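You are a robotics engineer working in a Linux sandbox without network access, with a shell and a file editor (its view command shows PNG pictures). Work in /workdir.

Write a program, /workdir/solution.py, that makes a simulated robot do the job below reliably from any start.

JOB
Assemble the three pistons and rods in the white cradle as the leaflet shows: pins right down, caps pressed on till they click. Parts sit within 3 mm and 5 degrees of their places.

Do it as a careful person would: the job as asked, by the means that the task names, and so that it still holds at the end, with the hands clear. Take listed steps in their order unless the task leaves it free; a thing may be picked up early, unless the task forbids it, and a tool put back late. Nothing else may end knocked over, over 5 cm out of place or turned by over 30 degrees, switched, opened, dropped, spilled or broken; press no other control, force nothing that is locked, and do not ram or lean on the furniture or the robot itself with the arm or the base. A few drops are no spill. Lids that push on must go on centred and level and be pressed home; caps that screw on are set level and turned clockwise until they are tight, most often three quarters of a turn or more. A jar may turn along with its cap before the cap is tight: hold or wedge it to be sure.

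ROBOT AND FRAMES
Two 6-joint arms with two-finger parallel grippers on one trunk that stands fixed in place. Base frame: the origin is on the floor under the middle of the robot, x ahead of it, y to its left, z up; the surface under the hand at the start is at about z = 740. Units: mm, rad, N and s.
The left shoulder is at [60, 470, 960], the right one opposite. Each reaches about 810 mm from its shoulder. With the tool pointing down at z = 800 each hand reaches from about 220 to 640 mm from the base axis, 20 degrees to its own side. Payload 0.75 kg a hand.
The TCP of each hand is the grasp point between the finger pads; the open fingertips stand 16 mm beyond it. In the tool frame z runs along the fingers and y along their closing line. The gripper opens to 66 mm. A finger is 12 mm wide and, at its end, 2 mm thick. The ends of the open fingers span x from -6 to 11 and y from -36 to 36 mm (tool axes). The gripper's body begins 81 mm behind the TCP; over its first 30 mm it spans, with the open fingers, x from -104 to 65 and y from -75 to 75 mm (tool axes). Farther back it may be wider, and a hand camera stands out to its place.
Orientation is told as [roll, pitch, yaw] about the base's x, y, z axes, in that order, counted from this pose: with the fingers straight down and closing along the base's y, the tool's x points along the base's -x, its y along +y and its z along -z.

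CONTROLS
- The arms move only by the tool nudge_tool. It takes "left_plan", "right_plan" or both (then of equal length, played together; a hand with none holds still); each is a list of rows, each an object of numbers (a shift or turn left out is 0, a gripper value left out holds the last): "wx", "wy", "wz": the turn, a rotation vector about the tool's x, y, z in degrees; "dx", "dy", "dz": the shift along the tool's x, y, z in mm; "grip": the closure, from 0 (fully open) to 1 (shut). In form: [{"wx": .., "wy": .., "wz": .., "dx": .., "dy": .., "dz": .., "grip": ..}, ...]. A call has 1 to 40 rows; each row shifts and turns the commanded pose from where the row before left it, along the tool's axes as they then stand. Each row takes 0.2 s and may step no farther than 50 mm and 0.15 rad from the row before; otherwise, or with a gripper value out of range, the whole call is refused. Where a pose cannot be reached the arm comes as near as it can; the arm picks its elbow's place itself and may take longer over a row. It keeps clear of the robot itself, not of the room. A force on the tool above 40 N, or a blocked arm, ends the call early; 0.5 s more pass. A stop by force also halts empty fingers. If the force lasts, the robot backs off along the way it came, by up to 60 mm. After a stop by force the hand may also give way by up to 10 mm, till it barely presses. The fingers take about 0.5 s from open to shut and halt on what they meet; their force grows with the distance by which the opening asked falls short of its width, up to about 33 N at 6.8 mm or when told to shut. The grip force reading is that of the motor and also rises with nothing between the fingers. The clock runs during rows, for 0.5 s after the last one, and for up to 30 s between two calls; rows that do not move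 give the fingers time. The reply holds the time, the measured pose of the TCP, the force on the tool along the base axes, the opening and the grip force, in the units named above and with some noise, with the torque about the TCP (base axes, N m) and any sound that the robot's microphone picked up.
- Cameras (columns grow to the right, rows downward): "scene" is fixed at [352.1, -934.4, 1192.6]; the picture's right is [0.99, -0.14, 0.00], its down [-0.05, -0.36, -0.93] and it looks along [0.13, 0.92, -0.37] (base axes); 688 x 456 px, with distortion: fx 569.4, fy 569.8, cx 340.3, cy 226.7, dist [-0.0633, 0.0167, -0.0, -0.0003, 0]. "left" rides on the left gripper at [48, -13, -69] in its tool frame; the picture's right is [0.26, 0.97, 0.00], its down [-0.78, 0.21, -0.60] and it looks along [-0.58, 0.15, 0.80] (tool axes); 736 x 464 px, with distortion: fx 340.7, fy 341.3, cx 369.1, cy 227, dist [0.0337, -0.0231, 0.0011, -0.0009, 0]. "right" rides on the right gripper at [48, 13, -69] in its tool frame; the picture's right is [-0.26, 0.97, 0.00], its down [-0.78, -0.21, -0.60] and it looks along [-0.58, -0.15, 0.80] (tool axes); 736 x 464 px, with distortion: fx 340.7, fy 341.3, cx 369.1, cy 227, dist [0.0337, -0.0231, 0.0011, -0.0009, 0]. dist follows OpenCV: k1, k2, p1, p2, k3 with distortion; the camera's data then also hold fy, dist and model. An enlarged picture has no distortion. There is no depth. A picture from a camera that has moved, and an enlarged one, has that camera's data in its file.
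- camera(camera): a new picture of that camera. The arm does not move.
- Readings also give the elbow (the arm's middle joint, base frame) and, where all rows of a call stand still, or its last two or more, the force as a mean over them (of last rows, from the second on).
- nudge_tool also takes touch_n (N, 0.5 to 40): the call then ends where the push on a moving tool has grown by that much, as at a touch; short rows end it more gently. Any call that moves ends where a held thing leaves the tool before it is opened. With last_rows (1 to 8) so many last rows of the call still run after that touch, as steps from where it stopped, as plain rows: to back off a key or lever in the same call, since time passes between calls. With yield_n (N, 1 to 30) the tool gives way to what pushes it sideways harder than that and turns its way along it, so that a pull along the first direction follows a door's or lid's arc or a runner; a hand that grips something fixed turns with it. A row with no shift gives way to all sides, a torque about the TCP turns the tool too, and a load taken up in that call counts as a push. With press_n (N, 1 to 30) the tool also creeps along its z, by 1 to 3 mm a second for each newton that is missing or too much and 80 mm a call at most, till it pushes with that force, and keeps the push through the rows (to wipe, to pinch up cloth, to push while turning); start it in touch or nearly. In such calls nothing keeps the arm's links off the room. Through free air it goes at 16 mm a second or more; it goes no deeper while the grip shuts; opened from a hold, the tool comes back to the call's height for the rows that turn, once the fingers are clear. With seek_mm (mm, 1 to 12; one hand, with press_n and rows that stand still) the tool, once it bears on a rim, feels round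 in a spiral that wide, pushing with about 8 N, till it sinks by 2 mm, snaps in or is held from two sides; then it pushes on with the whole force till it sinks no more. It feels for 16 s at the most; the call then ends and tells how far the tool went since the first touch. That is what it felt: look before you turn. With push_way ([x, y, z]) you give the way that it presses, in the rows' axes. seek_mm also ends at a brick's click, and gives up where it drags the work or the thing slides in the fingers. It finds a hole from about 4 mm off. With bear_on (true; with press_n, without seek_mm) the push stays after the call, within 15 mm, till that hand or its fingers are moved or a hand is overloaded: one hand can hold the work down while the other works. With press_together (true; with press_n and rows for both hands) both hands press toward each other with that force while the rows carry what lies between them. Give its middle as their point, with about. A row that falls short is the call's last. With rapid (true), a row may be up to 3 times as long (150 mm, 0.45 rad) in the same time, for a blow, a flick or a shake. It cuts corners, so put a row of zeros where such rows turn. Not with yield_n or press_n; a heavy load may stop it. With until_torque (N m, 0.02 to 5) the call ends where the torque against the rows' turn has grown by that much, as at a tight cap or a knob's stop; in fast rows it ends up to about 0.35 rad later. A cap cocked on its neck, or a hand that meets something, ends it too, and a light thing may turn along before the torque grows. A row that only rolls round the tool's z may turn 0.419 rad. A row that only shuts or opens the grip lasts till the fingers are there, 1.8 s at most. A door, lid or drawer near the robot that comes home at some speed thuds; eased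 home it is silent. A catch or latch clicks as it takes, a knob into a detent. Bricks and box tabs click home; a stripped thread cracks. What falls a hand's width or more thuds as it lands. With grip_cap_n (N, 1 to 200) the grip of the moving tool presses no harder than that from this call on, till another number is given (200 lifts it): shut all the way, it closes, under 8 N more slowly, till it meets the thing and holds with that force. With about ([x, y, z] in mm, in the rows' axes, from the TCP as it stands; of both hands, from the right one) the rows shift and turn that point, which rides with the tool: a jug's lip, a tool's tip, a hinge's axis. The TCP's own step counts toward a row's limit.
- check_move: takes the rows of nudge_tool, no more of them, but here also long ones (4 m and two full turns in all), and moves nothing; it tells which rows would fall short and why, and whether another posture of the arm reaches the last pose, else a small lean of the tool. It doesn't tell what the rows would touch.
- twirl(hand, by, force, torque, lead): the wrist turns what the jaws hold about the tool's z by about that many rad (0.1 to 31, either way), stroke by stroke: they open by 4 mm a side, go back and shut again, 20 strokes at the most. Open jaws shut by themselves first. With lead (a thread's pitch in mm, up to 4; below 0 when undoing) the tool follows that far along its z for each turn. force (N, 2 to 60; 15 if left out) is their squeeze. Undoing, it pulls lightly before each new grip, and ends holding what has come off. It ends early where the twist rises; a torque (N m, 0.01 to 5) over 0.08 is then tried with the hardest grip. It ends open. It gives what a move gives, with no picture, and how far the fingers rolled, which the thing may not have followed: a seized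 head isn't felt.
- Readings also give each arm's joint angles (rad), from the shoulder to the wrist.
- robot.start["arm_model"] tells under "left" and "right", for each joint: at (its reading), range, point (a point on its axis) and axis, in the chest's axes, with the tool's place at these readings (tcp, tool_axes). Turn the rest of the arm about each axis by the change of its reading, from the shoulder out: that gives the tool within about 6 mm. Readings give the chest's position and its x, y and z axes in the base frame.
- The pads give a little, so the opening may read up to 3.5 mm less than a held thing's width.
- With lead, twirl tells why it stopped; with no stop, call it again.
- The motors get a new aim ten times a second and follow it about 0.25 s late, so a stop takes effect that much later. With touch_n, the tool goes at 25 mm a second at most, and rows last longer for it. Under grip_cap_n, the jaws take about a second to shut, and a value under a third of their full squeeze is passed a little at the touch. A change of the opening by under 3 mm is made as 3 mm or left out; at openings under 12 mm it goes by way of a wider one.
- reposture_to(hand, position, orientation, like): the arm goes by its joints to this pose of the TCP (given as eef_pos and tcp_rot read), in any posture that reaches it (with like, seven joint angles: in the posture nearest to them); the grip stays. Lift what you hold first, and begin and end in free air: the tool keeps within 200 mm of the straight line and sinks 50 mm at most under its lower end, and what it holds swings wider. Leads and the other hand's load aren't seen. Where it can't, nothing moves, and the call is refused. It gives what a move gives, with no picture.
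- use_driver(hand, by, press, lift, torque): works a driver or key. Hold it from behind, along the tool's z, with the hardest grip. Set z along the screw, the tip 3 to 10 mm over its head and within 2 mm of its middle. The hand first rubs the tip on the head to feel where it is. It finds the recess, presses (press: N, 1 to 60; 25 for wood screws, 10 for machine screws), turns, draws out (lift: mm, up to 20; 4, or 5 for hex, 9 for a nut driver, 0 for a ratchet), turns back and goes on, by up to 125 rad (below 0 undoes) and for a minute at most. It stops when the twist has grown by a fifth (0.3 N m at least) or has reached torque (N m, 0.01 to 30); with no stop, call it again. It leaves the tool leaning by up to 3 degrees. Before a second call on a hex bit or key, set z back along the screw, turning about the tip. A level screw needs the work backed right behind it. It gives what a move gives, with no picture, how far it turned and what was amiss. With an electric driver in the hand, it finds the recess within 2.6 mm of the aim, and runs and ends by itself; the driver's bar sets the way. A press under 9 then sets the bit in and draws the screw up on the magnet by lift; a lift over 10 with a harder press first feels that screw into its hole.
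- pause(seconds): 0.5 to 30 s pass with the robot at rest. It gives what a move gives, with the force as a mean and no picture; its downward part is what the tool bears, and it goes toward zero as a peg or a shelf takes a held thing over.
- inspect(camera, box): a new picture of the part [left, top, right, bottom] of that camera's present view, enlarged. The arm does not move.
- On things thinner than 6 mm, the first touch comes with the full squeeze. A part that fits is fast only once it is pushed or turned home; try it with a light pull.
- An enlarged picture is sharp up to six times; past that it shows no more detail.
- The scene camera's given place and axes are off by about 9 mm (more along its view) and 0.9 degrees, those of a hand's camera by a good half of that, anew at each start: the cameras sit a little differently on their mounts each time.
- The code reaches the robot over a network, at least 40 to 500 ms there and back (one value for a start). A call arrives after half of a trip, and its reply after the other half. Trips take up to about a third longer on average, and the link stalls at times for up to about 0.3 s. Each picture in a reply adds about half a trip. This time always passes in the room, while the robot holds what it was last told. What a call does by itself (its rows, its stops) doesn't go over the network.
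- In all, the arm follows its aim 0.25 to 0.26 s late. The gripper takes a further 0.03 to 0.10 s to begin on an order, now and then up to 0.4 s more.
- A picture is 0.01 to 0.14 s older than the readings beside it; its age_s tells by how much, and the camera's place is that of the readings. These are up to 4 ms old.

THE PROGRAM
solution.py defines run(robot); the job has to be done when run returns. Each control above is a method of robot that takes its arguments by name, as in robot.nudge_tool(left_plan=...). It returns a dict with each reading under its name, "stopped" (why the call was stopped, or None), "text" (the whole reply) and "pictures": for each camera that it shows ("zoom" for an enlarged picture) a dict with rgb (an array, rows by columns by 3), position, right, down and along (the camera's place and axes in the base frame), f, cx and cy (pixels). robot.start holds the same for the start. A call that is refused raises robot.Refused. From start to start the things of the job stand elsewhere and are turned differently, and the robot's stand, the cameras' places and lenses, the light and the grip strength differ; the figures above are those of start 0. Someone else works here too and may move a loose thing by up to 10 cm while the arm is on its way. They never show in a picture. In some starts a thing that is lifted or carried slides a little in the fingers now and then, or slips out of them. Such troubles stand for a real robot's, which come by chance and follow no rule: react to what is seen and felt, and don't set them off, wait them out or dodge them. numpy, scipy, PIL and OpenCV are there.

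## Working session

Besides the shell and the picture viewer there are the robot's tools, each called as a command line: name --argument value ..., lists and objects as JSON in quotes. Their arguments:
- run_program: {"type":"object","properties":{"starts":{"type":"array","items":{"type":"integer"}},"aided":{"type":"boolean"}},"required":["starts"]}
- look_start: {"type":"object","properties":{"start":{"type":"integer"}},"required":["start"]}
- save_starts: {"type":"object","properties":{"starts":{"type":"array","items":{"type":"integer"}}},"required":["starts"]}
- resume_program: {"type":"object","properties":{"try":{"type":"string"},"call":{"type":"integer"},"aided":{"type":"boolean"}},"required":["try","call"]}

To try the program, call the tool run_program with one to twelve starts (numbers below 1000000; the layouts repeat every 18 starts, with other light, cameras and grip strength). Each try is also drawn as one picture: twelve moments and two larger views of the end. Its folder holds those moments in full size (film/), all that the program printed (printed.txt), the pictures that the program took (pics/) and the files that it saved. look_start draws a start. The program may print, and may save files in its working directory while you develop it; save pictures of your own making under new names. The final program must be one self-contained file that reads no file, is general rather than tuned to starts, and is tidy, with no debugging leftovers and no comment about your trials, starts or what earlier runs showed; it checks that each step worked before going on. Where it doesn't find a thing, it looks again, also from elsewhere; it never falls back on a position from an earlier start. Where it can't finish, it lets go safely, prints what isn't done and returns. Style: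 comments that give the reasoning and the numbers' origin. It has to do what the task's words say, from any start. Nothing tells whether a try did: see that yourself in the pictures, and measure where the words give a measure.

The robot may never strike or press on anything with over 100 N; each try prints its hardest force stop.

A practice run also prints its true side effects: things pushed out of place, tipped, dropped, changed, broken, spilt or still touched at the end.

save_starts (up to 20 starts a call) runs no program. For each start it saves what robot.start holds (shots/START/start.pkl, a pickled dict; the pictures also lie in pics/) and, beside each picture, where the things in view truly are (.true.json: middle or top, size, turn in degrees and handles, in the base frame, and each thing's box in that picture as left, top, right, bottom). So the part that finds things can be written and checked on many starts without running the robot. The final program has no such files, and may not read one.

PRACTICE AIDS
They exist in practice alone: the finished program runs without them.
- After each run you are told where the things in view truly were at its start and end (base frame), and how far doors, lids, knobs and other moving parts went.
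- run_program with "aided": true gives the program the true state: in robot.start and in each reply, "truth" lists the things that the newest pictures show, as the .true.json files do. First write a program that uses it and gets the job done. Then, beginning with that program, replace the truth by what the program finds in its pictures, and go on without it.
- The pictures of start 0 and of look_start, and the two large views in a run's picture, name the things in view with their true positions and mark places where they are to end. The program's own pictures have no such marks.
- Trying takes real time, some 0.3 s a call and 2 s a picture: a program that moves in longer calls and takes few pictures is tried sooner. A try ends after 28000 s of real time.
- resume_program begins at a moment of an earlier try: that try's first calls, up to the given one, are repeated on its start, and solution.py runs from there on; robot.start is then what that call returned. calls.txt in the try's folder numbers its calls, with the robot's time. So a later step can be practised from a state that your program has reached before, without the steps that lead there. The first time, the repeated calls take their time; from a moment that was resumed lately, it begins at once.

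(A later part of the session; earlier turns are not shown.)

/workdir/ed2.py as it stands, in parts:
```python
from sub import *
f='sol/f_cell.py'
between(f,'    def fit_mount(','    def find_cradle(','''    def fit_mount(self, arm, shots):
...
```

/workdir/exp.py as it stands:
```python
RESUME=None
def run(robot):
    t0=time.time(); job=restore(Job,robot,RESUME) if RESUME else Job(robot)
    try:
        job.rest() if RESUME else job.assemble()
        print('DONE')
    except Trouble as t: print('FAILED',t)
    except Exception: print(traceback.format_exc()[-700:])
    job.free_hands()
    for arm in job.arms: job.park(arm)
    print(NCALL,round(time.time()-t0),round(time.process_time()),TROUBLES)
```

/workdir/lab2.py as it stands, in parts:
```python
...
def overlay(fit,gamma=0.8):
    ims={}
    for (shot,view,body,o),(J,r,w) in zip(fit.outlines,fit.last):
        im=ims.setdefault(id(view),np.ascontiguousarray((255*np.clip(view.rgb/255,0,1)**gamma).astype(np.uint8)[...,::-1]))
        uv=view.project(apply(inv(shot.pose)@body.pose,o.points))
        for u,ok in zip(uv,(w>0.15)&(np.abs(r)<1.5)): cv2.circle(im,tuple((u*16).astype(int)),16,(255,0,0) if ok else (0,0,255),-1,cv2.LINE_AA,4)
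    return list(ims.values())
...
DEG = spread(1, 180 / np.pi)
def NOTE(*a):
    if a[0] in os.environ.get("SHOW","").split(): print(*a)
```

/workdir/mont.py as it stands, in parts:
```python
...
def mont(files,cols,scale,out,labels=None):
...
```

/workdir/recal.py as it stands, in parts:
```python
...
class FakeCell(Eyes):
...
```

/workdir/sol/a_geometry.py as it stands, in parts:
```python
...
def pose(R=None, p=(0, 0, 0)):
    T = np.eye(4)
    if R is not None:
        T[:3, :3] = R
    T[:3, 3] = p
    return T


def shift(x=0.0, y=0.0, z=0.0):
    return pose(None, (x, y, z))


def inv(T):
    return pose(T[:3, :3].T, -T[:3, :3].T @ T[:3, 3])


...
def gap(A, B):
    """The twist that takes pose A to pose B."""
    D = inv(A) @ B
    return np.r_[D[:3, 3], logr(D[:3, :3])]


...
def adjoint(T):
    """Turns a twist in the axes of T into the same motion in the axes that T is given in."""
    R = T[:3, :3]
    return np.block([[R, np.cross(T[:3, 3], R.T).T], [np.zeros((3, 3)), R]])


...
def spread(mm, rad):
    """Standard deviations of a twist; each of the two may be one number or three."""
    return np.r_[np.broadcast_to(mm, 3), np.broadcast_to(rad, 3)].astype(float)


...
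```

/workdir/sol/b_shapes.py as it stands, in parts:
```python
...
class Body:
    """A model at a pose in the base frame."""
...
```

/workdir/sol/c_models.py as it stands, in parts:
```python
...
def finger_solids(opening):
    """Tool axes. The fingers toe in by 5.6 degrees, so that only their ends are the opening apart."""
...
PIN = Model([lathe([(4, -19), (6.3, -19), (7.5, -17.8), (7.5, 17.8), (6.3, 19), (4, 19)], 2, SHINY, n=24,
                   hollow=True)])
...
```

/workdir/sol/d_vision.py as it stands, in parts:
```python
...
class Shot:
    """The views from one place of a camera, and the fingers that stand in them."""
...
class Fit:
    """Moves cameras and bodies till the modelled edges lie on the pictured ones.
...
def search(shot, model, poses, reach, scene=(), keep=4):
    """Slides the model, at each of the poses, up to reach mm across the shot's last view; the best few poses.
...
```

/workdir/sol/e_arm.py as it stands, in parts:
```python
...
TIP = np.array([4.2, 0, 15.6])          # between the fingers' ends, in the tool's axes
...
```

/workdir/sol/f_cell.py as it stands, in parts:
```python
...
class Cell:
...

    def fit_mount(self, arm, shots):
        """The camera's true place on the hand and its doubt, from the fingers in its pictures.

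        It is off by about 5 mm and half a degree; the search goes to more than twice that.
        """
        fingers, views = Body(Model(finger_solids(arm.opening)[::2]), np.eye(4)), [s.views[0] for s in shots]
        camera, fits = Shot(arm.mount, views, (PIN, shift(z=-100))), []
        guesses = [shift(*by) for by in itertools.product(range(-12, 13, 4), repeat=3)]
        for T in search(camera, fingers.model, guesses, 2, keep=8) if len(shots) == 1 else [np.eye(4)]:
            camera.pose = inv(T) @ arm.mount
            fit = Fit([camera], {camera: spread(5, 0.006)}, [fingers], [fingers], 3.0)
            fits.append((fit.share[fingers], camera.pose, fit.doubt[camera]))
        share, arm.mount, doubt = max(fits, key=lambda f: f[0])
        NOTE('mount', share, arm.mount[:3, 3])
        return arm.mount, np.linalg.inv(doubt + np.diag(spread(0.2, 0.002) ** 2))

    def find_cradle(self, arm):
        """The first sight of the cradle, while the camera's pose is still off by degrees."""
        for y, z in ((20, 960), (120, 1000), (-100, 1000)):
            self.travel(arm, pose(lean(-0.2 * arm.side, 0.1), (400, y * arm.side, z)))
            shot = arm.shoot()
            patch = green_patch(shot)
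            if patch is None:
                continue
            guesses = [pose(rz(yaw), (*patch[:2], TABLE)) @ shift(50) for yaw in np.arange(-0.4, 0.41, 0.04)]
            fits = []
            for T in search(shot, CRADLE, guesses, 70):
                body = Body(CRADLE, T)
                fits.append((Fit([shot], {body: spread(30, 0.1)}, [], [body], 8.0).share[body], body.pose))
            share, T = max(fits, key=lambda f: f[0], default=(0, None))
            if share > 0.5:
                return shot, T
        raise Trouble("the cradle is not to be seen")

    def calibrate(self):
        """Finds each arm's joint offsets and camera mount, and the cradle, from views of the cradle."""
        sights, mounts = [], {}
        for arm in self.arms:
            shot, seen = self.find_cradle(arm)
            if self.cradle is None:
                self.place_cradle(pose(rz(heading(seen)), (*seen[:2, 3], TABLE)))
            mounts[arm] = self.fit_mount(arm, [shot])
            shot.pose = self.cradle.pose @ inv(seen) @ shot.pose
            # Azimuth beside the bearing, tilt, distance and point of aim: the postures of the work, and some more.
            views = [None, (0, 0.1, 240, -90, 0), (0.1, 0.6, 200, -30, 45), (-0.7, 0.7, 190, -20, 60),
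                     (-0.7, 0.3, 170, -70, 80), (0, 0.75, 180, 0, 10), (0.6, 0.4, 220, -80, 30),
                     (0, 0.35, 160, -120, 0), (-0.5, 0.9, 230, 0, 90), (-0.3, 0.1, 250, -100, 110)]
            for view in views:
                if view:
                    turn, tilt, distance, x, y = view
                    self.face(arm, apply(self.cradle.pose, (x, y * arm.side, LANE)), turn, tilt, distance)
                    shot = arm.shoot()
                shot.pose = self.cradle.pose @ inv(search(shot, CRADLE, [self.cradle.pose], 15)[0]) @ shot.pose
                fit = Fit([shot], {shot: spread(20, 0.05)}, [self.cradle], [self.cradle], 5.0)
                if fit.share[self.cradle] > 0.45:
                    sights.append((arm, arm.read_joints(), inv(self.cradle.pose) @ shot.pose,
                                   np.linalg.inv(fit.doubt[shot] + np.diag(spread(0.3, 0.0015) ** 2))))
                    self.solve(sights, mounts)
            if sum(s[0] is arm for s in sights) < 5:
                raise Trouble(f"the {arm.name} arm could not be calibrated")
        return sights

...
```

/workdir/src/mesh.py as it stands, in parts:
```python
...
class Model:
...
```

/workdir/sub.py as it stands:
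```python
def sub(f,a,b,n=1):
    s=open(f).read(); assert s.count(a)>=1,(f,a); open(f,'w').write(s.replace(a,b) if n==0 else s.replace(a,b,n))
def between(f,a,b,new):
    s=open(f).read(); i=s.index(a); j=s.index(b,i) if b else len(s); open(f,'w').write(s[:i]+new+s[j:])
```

```bash
cd /workdir && cat > t33.py <<'E'
from recal import *
ims=[]
for run,k in (('035_start31',0),('035_start31',1),('035_start33',0),('035_start35',0),('035_start28',0),('035_start20',0)):
    cell=FakeCell('runs/'+run); cell.calibrate(); arm=cell.arms[k]; shots=cell.shots[10*k:10*k+10]
    fingers=Body(Model(finger_solids(66)[::2]),np.eye(4)); print(run,k,arm.mount[:3,3])
    for d in (-3,3):
      cam=Shot(arm.mount@shift(z=d),[s.views[0] for s in shots],(PIN,shift(z=-100)))
      for i in range(2):
        f=Fit([cam],{cam:spread(5,0.012)},[fingers],[fingers],3.0); print('  %.2f'%f.share[fingers],cam.pose[:3,3],gap(arm.mount0,cam.pose)[3:]*57.3,np.sqrt(np.diag(f.doubt[cam]))*DEG)
    ims.append('/tmp/c%d.png'%len(ims)); cv2.imwrite(ims[-1],overlay(f)[0])
mont('/tmp/m.png',2,0.8,ims[:4])
E
python3 t33.py
```

```text
035_start31 0 [ 59.69 -14.52 -76.51]
  0.65 [ 59.26 -14.01 -77.61] [0.19 0.21 0.12] [0.21 0.09 0.1  0.07 0.12 0.04]
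  0.65 [ 59.26 -14.02 -77.61] [0.19 0.21 0.12] [0.21 0.09 0.1  0.07 0.12 0.04]
  0.61 [ 59.61 -14.83 -75.97] [-0.46  0.4  -0.38] [0.28 0.08 0.1  0.08 0.15 0.05]
  0.61 [ 59.49 -15.19 -75.97] [-0.44  0.58 -0.47] [0.28 0.09 0.1  0.09 0.16 0.05]
035_start31 1 [ 53.33  13.26 -70.87]
  0.69 [ 54.59  13.67 -71.35] [-1.    0.56  0.53] [0.28 0.07 0.08 0.07 0.16 0.05]
  0.70 [ 54.6   13.68 -71.36] [-1.01  0.56  0.55] [0.27 0.07 0.08 0.07 0.15 0.05]
  0.69 [ 54.59  13.67 -71.34] [-1.    0.56  0.54] [0.28 0.07 0.08 0.07 0.16 0.05]
  0.70 [ 54.6   13.68 -71.36] [-1.01  0.56  0.55] [0.27 0.07 0.08 0.07 0.15 0.05]
035_start33 0 [ 51.06 -13.19 -67.06]
  0.65 [ 52.38 -12.86 -67.38] [-0.98  0.22  0.06] [0.28 0.07 0.09 0.07 0.16 0.05]
  0.65 [ 52.47 -12.63 -67.39] [-1.02  0.08  0.09] [0.28 0.07 0.09 0.07 0.17 0.05]
  0.65 [ 52.38 -12.86 -67.38] [-0.98  0.22  0.06] [0.28 0.07 0.09 0.07 0.16 0.05]
  0.66 [ 52.47 -12.63 -67.39] [-1.02  0.07  0.09] [0.29 0.07 0.09 0.07 0.17 0.05]
035_start35 0 [ 50.95 -13.58 -70.51]
  0.69 [ 52.33 -13.03 -70.89] [-1.02 -0.47  0.36] [0.26 0.07 0.08 0.07 0.15 0.04]
  0.70 [ 52.37 -12.96 -70.89] [-1.05 -0.53  0.36] [0.26 0.06 0.08 0.07 0.15 0.04]
  0.69 [ 52.33 -13.04 -70.88] [-1.02 -0.47  0.36] [0.26 0.07 0.08 0.07 0.15 0.04]
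  0.69 [ 52.37 -12.96 -70.89] [-1.05 -0.53  0.36] [0.26 0.06 0.08 0.07 0.15 0.04]
035_start28 0 [ 47.69  -7.1  -63.77]
  0.80 [ 48.28  -7.32 -65.37] [-0.6   0.2   0.27] [0.17 0.08 0.08 0.06 0.11 0.03]
  0.80 [ 48.26  -7.34 -65.38] [-0.59  0.22  0.27] [0.17 0.08 0.08 0.06 0.11 0.03]
  0.81 [ 48.22  -7.35 -65.49] [-0.54  0.24  0.3 ] [0.16 0.07 0.08 0.06 0.1  0.03]
  0.80 [ 48.25  -7.34 -65.4 ] [-0.58  0.22  0.28] [0.17 0.08 0.08 0.06 0.1  0.03]
035_start20 0 [ 41.81  -6.92 -61.77]
  0.84 [ 41.96  -7.14 -61.79] [-0.23  0.46  0.07] [0.14 0.09 0.08 0.07 0.1  0.03]
  0.84 [ 41.96  -7.15 -61.79] [-0.22  0.47  0.07] [0.14 0.09 0.08 0.07 0.1  0.03]
  0.84 [ 41.96  -7.15 -61.79] [-0.23  0.46  0.07] [0.14 0.09 0.08 0.07 0.1  0.03]
  0.84 [ 41.96  -7.15 -61.79] [-0.23  0.47  0.07] [0.14 0.09 0.08 0.07 0.1  0.03]Traceback (most recent call last):
  File "/workdir/t33.py", line 11, in <module>
    mont('/tmp/m.png',2,0.8,ims[:4])
    ~~~~^^^^^^^^^^^^^^^^^^^^^^^^^^^^
  File "/workdir/mont.py", line 6, in mont
    im=cv2.resize(im,None,fx=scale,fy=scale,interpolation=cv2.INTER_AREA if scale<1 else cv2.INTER_CUBIC)
cv2.error: OpenCV(4.12.0) /io/opencv/modules/imgproc/src/resize.cpp:4208: error: (-215:Assertion failed) !ssize.empty() in function 'resize'
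```

View /tmp/m.png

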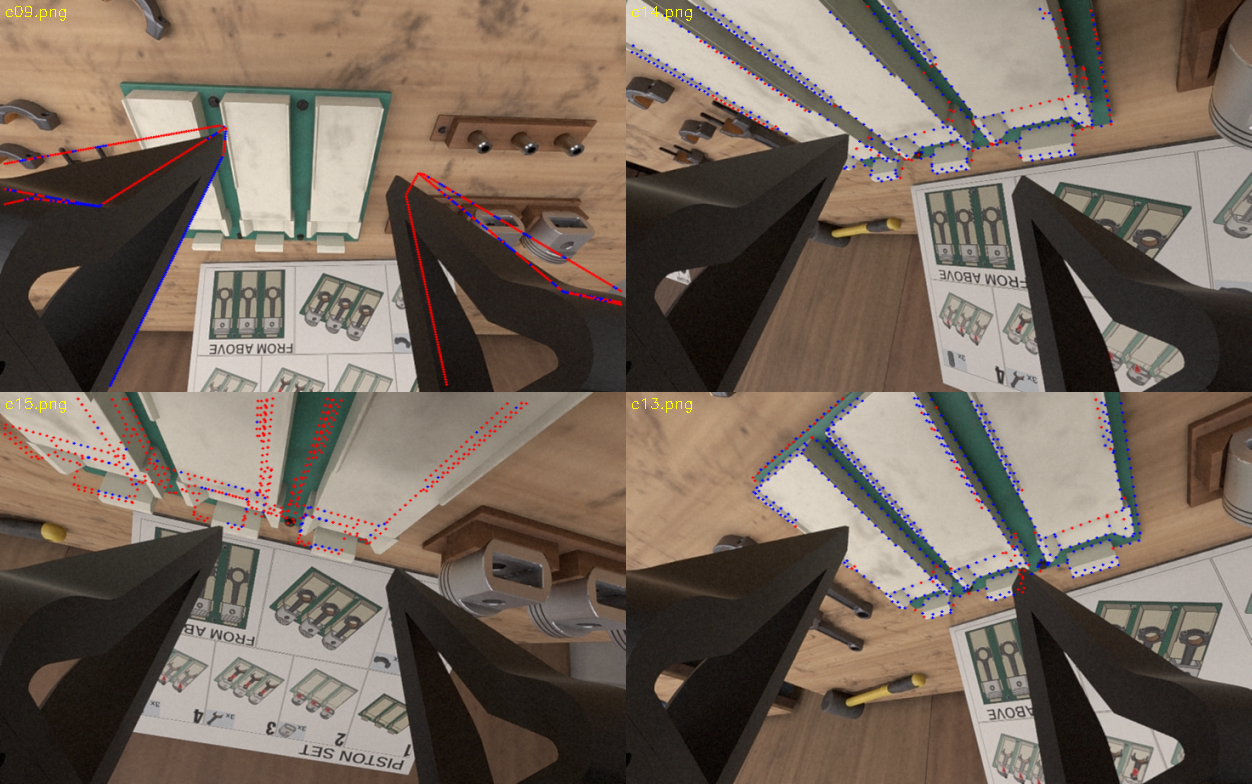

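```bash
cd /workdir && python3 - <<'E'
import cv2,numpy as np
ims=[cv2.imread('/tmp/c%d.png'%i)[110:] for i in (0,2,3,5)]
ims=[(255*(im/255.)**0.6).astype(np.uint8) for im in ims]
cv2.imwrite('/tmp/m.png',np.vstack([np.hstack(ims[:2]),np.hstack(ims[2:])]))
E
```

```text
(no output)
```

View /tmp/m.png

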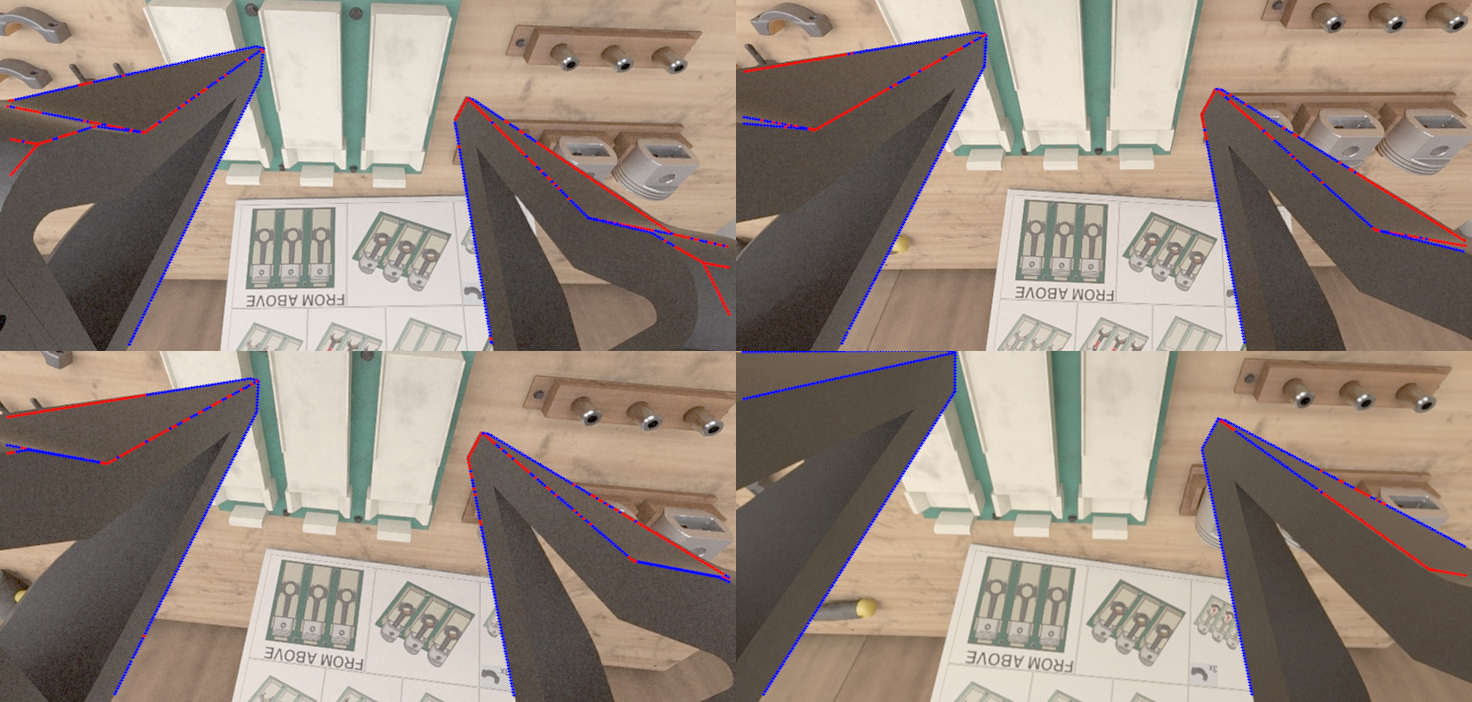

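```bash
cd /workdir && cat > ed3.py <<'E'
from sub import *
f='sol/f_cell.py'
between(f,'    def fit_mount(','    def find_cradle(','''    def fit_mount(self, arm, shot):
        """The camera's true place on the hand, from the fingers in its picture, and the inverse of its covariance.

        It is off by about 5 mm and half a degree; the search goes to more than twice that.
        """
        fingers = Body(Model(finger_solids(arm.opening)[::2]), np.eye(4))
        camera, fits = Shot(arm.mount, shot.views, (PIN, shift(z=-100))), []
        guesses = [shift(*by) for by in itertools.product(range(-12, 13, 4), repeat=3)]
        for T in search(camera, fingers.model, guesses, 2, keep=8):
            camera.pose = inv(T) @ arm.mount
            for reach in (3.0, 1.5):
                fit = Fit([camera], {camera: spread(5, 0.004)}, [fingers], [fingers], reach)
            fits.append((fit.share[fingers], camera.pose, fit.doubt[camera]))
        share, arm.mount, doubt = max(fits, key=lambda f: f[0])
        NOTE('mount', share, arm.mount[:3, 3])
        # The fingers' model is true at their ends, but may be turned about these by half a degree.
        about = adjoint(inv(arm.mount) @ shift(*TIP)) * spread(0.3, 0.01)
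        return arm.mount, np.linalg.inv(doubt + about @ about.T)

''')
sub(f,'self.fit_mount(arm, [shot])','self.fit_mount(arm, shot)')
E
python3 ed3.py; python3 recal.py 035_start31 | head -12;  python3 recal.py 035_start{28,33,35,21,25,30} | grep -v "^03"
```

```text
035_start31 [617.6  -25.63 739.74]
  left 10 off [  0.   3.  -7. -11.  18.   5.] mount [ 60.2 -14.6 -77.5] rms [0.84 1.15 1.23 0.23 0.22 0.07]
[[ 0.66 -0.12  2.46  0.03 -0.13 -0.15]
 [ 0.35 -0.66  1.24 -0.12 -0.24 -0.1 ]
 [-0.42 -0.84  0.03 -0.28 -0.22 -0.03]
 [-1.05  1.3  -0.04  0.22  0.1  -0.01]
 [ 0.69  1.74  1.    0.11 -0.15  0.01]
 [-1.17 -0.96 -0.79 -0.29 -0.32 -0.01]
 [-0.31 -2.12  0.97 -0.39 -0.05 -0.04]
 [-0.18 -0.66  0.87 -0.14 -0.17 -0.09]
 [-1.36  1.02  0.25  0.33  0.41 -0.  ]
 [ 1.2   0.77  2.03  0.09 -0.19 -0.09]]
  left 10 off [-34. -10.   5.  78.  39. -68.] mount [ 47.8  -7.1 -63.6] rms [0.45 0.92 0.52 0.19 0.15 0.12]
  right 10 off [-15.  -6.   7.  57.  -7. -24.] mount [ 49.8  11.3 -66.7] rms [0.55 0.45 0.53 0.17 0.14 0.08]
  left 10 off [  6.  -1.  -1. -29.   1.   3.] mount [ 51.1 -13.2 -67.2] rms [0.44 0.39 0.44 0.09 0.1  0.05]
  right 10 off [  9.   7. -13. -11.  -2. -21.] mount [ 49.2  14.4 -72.8] rms [0.39 0.37 0.4  0.1  0.08 0.03]
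  left 10 off [-19.  -2.  -7.  71. -17. -20.] mount [ 51.  -13.5 -70.4] rms [0.48 0.5  0.53 0.12 0.14 0.06]
  right 10 off [-14.  -1.   4.  11.  -7. -61.] mount [ 52.   13.8 -74.6] rms [0.4  0.47 0.38 0.13 0.06 0.03]
  left 10 off [  1.  -1.   2.  34. -40. 117.] mount [ 43.2  -9.9 -65.9] rms [0.4  0.67 0.51 0.15 0.11 0.1 ]
  right 10 off [ -0.   3.   4. -37.  10.  11.] mount [ 49.   13.  -62.2] rms [0.49 0.56 0.36 0.12 0.13 0.1 ]
  left 10 off [-19.  -4.  -3.  77. -13. -44.] mount [ 43.7  -9.7 -63. ] rms [0.45 0.56 0.34 0.13 0.06 0.05]
  right 10 off [-32.  -1. -11.  62.  41. -16.] mount [ 51.1   9.8 -58. ] rms [0.54 0.52 0.55 0.14 0.2  0.11]
  left 10 off [-14. -11.   8.  62. -32. -15.] mount [ 52.8 -14.5 -72.9] rms [0.47 0.64 0.38 0.14 0.1  0.08]
  right 10 off [-36.  -3.  -0.  70.  25.  -6.] mount [ 56.4  12.7 -63. ] rms [0.46 0.39 0.51 0.12 0.12 0.08]
```

```bash
cd /workdir && wc -l sol/*.py dev.py exp.py && cat sol/a_geometry.py sol/e_arm.py
```

```text
  147 sol/a_geometry.py
  123 sol/b_shapes.py
   93 sol/c_models.py
  241 sol/d_vision.py
  243 sol/e_arm.py
  220 sol/f_cell.py
   63 sol/g_kinds.py
  162 sol/h_eyes.py
  177 sol/i_hands.py
  261 sol/j_job.py
   67 dev.py
   11 exp.py
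 1808 total
import itertools

import cv2
import numpy as np
from scipy.linalg import block_diag
from scipy.spatial.transform import Rotation

# ------------------------------------------------------------------------------------------------ poses
# A pose is a 4 x 4 matrix; a twist is a shift (mm) and a rotation vector (rad) in a pose's own axes.

DOWN = np.diag([-1.0, 1.0, -1.0])       # the tool's axes at roll = pitch = yaw = 0
TABLE = 740.0


def unit(v):
    return v / max(np.linalg.norm(v), 1e-9)


def rotv(v):
    return cv2.Rodrigues(np.array(v, float))[0]


def logr(R):
    return Rotation.from_matrix(R).as_rotvec()


def rx(a):
    return rotv([a, 0, 0])


def ry(a):
    return rotv([0, a, 0])


def rz(a):
    return rotv([0, 0, a])


def pose(R=None, p=(0, 0, 0)):
    T = np.eye(4)
    if R is not None:
        T[:3, :3] = R
    T[:3, 3] = p
    return T


def shift(x=0.0, y=0.0, z=0.0):
    return pose(None, (x, y, z))


def inv(T):
    return pose(T[:3, :3].T, -T[:3, :3].T @ T[:3, 3])


def apply(T, P):
    return np.asarray(P, float) @ T[:3, :3].T + T[:3, 3]


def twist(x):
    return pose(rotv(x[3:]), x[:3])


def gap(A, B):
    """The twist that takes pose A to pose B."""
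    D = inv(A) @ B
    return np.r_[D[:3, 3], logr(D[:3, :3])]


def distance(A, B):
    """Between two poses; a turn counts as a shift at 300 mm from its axis."""
    return np.linalg.norm(gap(A, B) * spread(1, 300))


def adjoint(T):
    """Turns a twist in the axes of T into the same motion in the axes that T is given in."""
    R = T[:3, :3]
    return np.block([[R, np.cross(T[:3, 3], R.T).T], [np.zeros((3, 3)), R]])


def heading(T):
    return np.arctan2(T[1, 0], T[0, 0])


def lean(azimuth, tilt):
    """Tool axes with the fingers tilted from straight down towards an azimuth, the camera on the low side."""
    return rz(azimuth) @ ry(-tilt) @ DOWN


def spread(mm, rad):
    """Standard deviations of a twist; each of the two may be one number or three."""
    return np.r_[np.broadcast_to(mm, 3), np.broadcast_to(rad, 3)].astype(float)


def lying(T, across, up, tilt, yaw):
    """The covariance, in its own axes, of a pose that is held in height and tilt by what it lies on."""
    R = np.kron(np.eye(2), T[:3, :3])
    return R.T @ np.diag(spread((across, across, up), (tilt, tilt, yaw)) ** 2) @ R


# ------------------------------------------------------------------------------------------------ kinematics
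# Lengths and the bend of the upper arm follow from the joints' points in robot.start["arm_model"].
# Joint vectors leave out the third reading, which belongs to no joint.

UPPER, BEND, FORE, HAND = 305.85, 0.19595, 300.0, 199.7
SIDE = {"left": 1, "right": -1}
FLANGE = np.array([[0.0, 0, 1], [0, 1, 0], [-1, 0, 0]])


def shoulder(side):
    return np.array([60.0, 470.0 * side, 960.0])


def chain(side, q):
    """The tool's pose, and each joint's axis and a point on it."""
    waist = rz(-side * q[0])
    elbow = shoulder(side) + waist @ ry(q[1] + BEND)[:, 2] * UPPER
    fore = waist @ ry(q[1] + q[2] - np.pi / 2)
    wrist = elbow + fore[:, 0] * FORE
    hand = fore @ rx(-side * q[3]) @ ry(q[4])
    axes = np.array([-side * waist[:, 2], waist[:, 1], waist[:, 1], -side * fore[:, 0], hand[:, 1], -side * hand[:, 0]])
    points = np.array([shoulder(side), shoulder(side), elbow, wrist, wrist, wrist])
    return pose(hand @ rx(-side * q[5]) @ FLANGE, wrist + hand[:, 0] * HAND), axes, points


def forward(side, q):
    return chain(side, q)[0]


def jacobian(side, q, point):
    """Shift of a point on the tool and turn of the tool (base axes) for each joint's radian."""
    _, axes, points = chain(side, q)
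    return np.c_[np.cross(axes, point - points), axes].T


def backward(side, T):
    """Joint angles for a tool pose, or a stack of them, elbow up; out of reach, the elbow comes out straight."""
    x, y, z = (T[..., :3, 3] - T[..., :3, 2] * HAND - shoulder(side)).T
    azimuth = np.arctan2(y, x)
    elbow = np.arccos(np.clip((x * x + y * y + z * z - UPPER ** 2 - FORE ** 2) / (2 * UPPER * FORE), -1, 1))
    upper = np.arctan2(np.hypot(x, y), z) - np.arctan2(FORE * np.sin(elbow), UPPER + FORE * np.cos(elbow))
    ca, sa, cp, sp = np.cos(azimuth), np.sin(azimuth), np.sin(upper + elbow), -np.cos(upper + elbow)
    fore = np.array([[cp * ca, cp * sa, -sp], [-sa, ca, 0 * ca], [sp * ca, sp * sa, cp]])
    M = np.einsum("ij...,...jk->ik...", fore, T[..., :3, :3] @ FLANGE.T)
    return np.array([-side * azimuth, upper - BEND, elbow + BEND, -side * np.arctan2(M[1, 0], -M[2, 0]),
                     np.arccos(np.clip(M[0, 0], -1, 1)), -side * np.arctan2(M[0, 1], M[0, 2])]).T


# ------------------------------------------------------------------------------------------------ one arm

class Trouble(Exception):
    """A step went wrong in a way that a new look and a new try may mend."""


# By how much a joint comes to rest beside its aim (rad): sag, and friction against the way it last went. These are
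# the means of slow moves to and fro; each arm goes on to learn its own.
SAG = np.array([0, 22, 7, 0, 2, 0]) / 1000
FRICTION = np.array([5.5, 16, 7, 3, 2, 4]) / 1000
STIFFNESS = np.array([80, 250, 250, 45, 90, 30]) * 1000     # N mm a radian: the joints' torque over their lag in pushes
TIP = np.array([4.2, 0, 15.6])          # between the fingers' ends, in the tool's axes


def camera_pose(picture):
    axes = np.c_[picture["right"], picture["down"], picture["along"]]
    return pose(Rotation.from_matrix(axes).as_matrix(), picture["position"])


class Arm:
    """Takes and tells true poses: the readings are off by an angle at each joint, which calibrate() finds."""

    def __init__(self, cell, name):
        self.cell, self.name, self.side = cell, name, SIDE[name]
        self.lens = cell.robot.start["pictures"][name]
        self.mount = inv(self.read_pose()) @ camera_pose(self.lens)
        self.offset, self.way = np.zeros(6), np.zeros(6)
        self.sag, self.friction = SAG.copy(), FRICTION.copy()
        self.load = self.hold = None        # the part in the fingers, and its pose in the tool's axes
        self.hands = {}
        self.take_up(self.read_joints() - self.sag)

    def read(self, what):
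        return self.cell.reading[f"{self.name}_{what}"]

    def read_pose(self):
        return pose(Rotation.from_euler("xyz", self.read("tcp_rot")).as_matrix() @ DOWN, self.read("eef_pos"))

    def read_joints(self):
        """From the pose, which reads ten times finer than the joints' own readings."""
        return backward(self.side, self.read_pose())

    @property
    def joints(self):
        return self.read_joints() + self.offset

    @property
    def tool(self):
        return forward(self.side, self.joints)

    @property
    def opening(self):
        return self.read("gripper_width")

    def hand(self, opening=None):
        """Models of the fingers alone and of the whole hand."""
        opening = round(2 * (self.opening if opening is None else opening)) / 2
        if opening not in self.hands:
            self.hands[opening] = Model(finger_solids(opening)), hand_model(self.side, opening)
        return self.hands[opening]

    def body(self):
        return Body(self.hand()[1], self.tool)

    def ease(self, T):
        """How far (rad) the joints at this pose stay from their limits and from a straight elbow or wrist."""
        q = (backward(self.side, T) - self.offset).T
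        elbow = q[2] + min(0, self.offset[2]) - BEND
        return np.min([elbow, q[4], 2.2 - q[4], 0.2 + 4 * (1.22 - q[1]), 2.2 - abs(q[3]), 3.05 - abs(q[5])], axis=0)

    # -------------------------------------------------------------------------------------------- moving

    def take_up(self, aim):
        """Sets the commanded pose outright; rows are only steps from it."""
        T = forward(self.side, aim)
        turn = Rotation.from_matrix(T[:3, :3] @ DOWN).as_euler("xyz")
        self.cell.call("reposture_to", hand=self.name, position=T[:3, 3].tolist(), orientation=turn.tolist())
        self.aim = aim

    def send(self, aims, grip=None):
        """Commands these joint aims, one row each; steps that might be too long for a row are split."""
        aims = [q for a, b in zip([self.aim, *aims], aims)
                for q in np.linspace(a, b, int(distance(*(forward(self.side, e) for e in (a, b))) / 40) + 2)[1:]]
        for first in range(0, len(aims), 40):
            batch = aims[first:first + 40]
            poses = [forward(self.side, q) for q in [self.aim, *batch]]
            steps = [gap(A, B) * spread(1, 180 / np.pi) for A, B in zip(poses, poses[1:])]
            rows = [dict(zip(("dx", "dy", "dz", "wx", "wy", "wz"), step.round(5).tolist())) for step in steps]
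            if grip is not None:
                rows[0]["grip"] = float(grip)
            reply = self.cell.call("nudge_tool", **{self.name + "_plan": rows})
            stopped = reply["stopped"] or "out of reach" * ("out of reach" in reply["text"])
            self.aim = batch[-1]
            if stopped:
                self.way[:] = 0
                self.take_up(self.read_joints() - self.sag)
                raise Trouble(f"the {self.name} arm was stopped: {stopped}")
        if self.load:
            self.load.pose = self.tool @ self.hold

    def open_to(self, opening):
        self.send([self.aim], grip=1 - opening / 66)

    def bend(self, q, force, point):
        """By how much the joints' aims must lead for the tool to bear with a force at one of its points."""
        return force @ jacobian(self.side, q, apply(forward(self.side, q), point))[:3] / STIFFNESS

    def neutral(self, q):
        """The aim at which the joints, with the load that they carry, would stay at q even without friction."""
        aim = q - self.offset - self.sag
        if self.load:
            aim = aim + self.bend(q, np.array([0, 0, self.load.kind.weight]), apply(self.hold, self.load.kind.centre))
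        return aim

    def relax(self):
        """Takes all push off the tool, which then stays where it is when the fingers open."""
        neutral = self.neutral(self.joints)
        if (np.abs(self.aim - neutral) > self.friction + 0.01).any():
            self.send([neutral + np.clip(self.aim - neutral, -0.5 * self.friction, 0.5 * self.friction)])

    def follow(self, path, speed):
        """Goes through true joint vectors, at up to speed mm a row, easing in and out."""
        start = self.joints
        path = np.array([start, *path])
        poses = [forward(self.side, q) for q in path]
        legs = [distance(A, B) + 1e-6 for A, B in zip(poses, poses[1:])]
        run = np.r_[0, np.cumsum(legs)]
        n = int(np.ceil(1.6 * run[-1] / speed))
        marks = run[-1] * (1 - np.cos(np.pi * np.arange(n + 1) / n)) / 2
        rows = np.array([np.interp(marks, run, column) for column in path.T]).T
        aims = []
        for step, q in zip(np.diff(rows, axis=0), rows[1:]):
            self.way = np.clip(self.way + step / 0.001, -1, 1)
            aims.append(self.neutral(q) + self.way * self.friction)
        self.send(aims)
        # What the joints that went far enough fell short by tells their sag at this posture.
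        moved_far = np.abs(path[-1] - path[max(0, len(path) - 4)]) > 0.02
        self.sag += 0.5 * moved_far * np.clip(self.joints - path[-1], -0.01, 0.01) * (SAG > 0.005)

    def line(self, A, B):
        """True joint vectors along the straight line from one tool pose to another."""
        x, n = gap(A, B), int(distance(A, B) / 10) + 1
        return [backward(self.side, A @ twist(x * i / n)) for i in range(1, n + 1)]

    @property
    def axes(self):
        """Outward from the shoulder, to the left, and up, at the tool."""
        return rz(self.bearing(self.tool[:3, 3]))

    def step(self, by):
        """Shifts the command along those axes. Where the waist has to turn back, most of its play is added."""
        way = -self.side * np.sign(by[1]) or self.way[0]
        play = 0.75 * (way - self.way[0]) * self.friction[0] * np.linalg.norm(self.tool[:3, 3] - shoulder(self.side))
        self.way[0] = way
        self.send([backward(self.side, shift(*self.axes @ (by - np.r_[0, self.side * play, 0])) @ forward(self.side, self.aim))])

    def creep(self, left, within=0.8, stride=3.0, give=8.0):
        """Goes straight on, in short checked steps, till nothing is left of the way that the function left tells.

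        The commanded turn takes effect in steps of about 8 mrad, which shake the fingers by a millimetre or two,
        so only shifts are used. The move ends early when the command has run ahead by give mm, which means that
        the tool touches something.
        """
        axes = self.axes
        whole, ahead = left() @ axes, np.zeros(3)
        for _ in range(int(np.linalg.norm(whole) / stride) + 8):
            before = left() @ axes
            beyond = max(0, before @ unit(whole) - stride)
            miss = before - beyond * unit(whole)
            # Shoulder and elbow have 20 and 6 mm of play at the fingers: turning them back does more harm than good.
            way = np.sign([whole[0] + 3, -self.side * self.way[0], whole[2] - 3])
            due = (miss * way > within * np.array([0.5, 0.5, 1.2])) | (np.abs(miss) > (2.5, 1.2 * within, 4))
            due[:2] &= np.linalg.norm(miss[:2]) > within
            step = due * miss * (1.0 if beyond else 0.7)
            if not due.any() or ahead @ unit(step) > give:
                break
            self.step(step)
            ahead += step - before + left() @ axes
            NOTE('  creep', step, left() @ axes, ahead, (self.aim - self.read_joints()) * 1000)
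        return left()

    def towards(self, place, point=TIP):
        """For creep: the way that a point of the tool still has to a place."""
        return lambda: place - apply(self.tool, point)

    def descend(self, goal, point=TIP, within=0.8, give=8.0):
        """Comes down on a pose steeply from the near side, so that no joint has to turn back on the last stretch."""
        axes = rz(self.bearing(goal[:3, 3]))
        side = np.sign((self.tool[:3, 3] - goal[:3, 3]) @ axes[:, 1] + 1e-9)
        far, near = (shift(*axes @ (-r, t * side, z)) @ goal for r, t, z in ((8, 6, 18), (3, 2.5, 9)))
        self.follow(self.line(self.tool, far) + self.line(far, near), 12)
        return self.creep(self.towards(apply(goal, point), point), within, give=give)

    def press(self, way, point, most, done):
        """Pushes along a way, harder by 2 N at each step, till the function done says so or the force is reached.

        The waist is several times softer at the fingers than the other joints, so merely aiming beyond the work
        would push askew: each joint's aim leads by what its own share of the force takes.
        """
        start = self.tool
        for force in np.arange(2, most + 1, 2):
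            if done():
                break
            gone = (apply(self.tool, point) - apply(start, point)) @ way
            q = backward(self.side, shift(*way * gone) @ start)
            lead = self.bend(q, force * way, point)
            self.send([self.neutral(q) + lead + np.clip(lead / 0.005, -1, 1) * self.friction])
            NOTE('press', force, 'gone', apply(self.tool, point) - apply(start, point), 'F', self.read('ft_force'), 'dq', (self.aim - self.read_joints()) * 1000, 'tau', np.r_[self.read('ft_force'), 1000 * np.array(self.read('torque'))] @ jacobian(self.side, self.read_joints(), self.read_pose()[:3, 3]) / 1000, self.cell.heard)
        self.relax()

    def glide(self, goal, speed=12):
        self.follow(self.line(self.tool, goal), speed)

    # -------------------------------------------------------------------------------------------- looking

    def shoot(self, *targets):
        """A view for each target (a place and how many mm across it), or else the whole view."""
        camera, lens = self.tool @ self.mount, self.lens
        size = np.array(lens["rgb"].shape[1::-1])
        boxes = []
        for place, across in targets or [(apply(camera, (0, 0, 1)), 9)]:
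            P = apply(inv(camera), place)
            # Enlarging shows more detail up to six times.
            half = size / 2 * np.clip(across * lens["f"] / max(P[2], 1) / size[1], 1 / 6, 1)
            middle = np.clip(lens["f"] * P[:2] / max(P[2], 1) + (lens["cx"], lens["cy"]), half, size - half)
            box = [int(v) for v in (*(middle - half), *(middle + half))]
            if box not in boxes:
                boxes.append(box)
        views = [View(self.cell.call("inspect", camera=self.name, box=box)["pictures"]["zoom"]) for box in boxes]
        return Shot(camera, views, (self.hand()[0], inv(self.mount)))

    def sight(self, target, azimuth, tilt, distance):
        """The tool pose that shows a place in the upper part of the picture, which the fingers leave free."""
        R = lean(azimuth, tilt)
        ray = self.mount[:3, :3] @ (0, -0.34, 0.94)
        return pose(R, target - R @ (self.mount[:3, 3] + distance * ray))

    def bearing(self, place):
        """The azimuth of a place from this arm's shoulder."""
        way = np.asarray(place) - shoulder(self.side)
        return np.arctan2(way[1], way[0])
```

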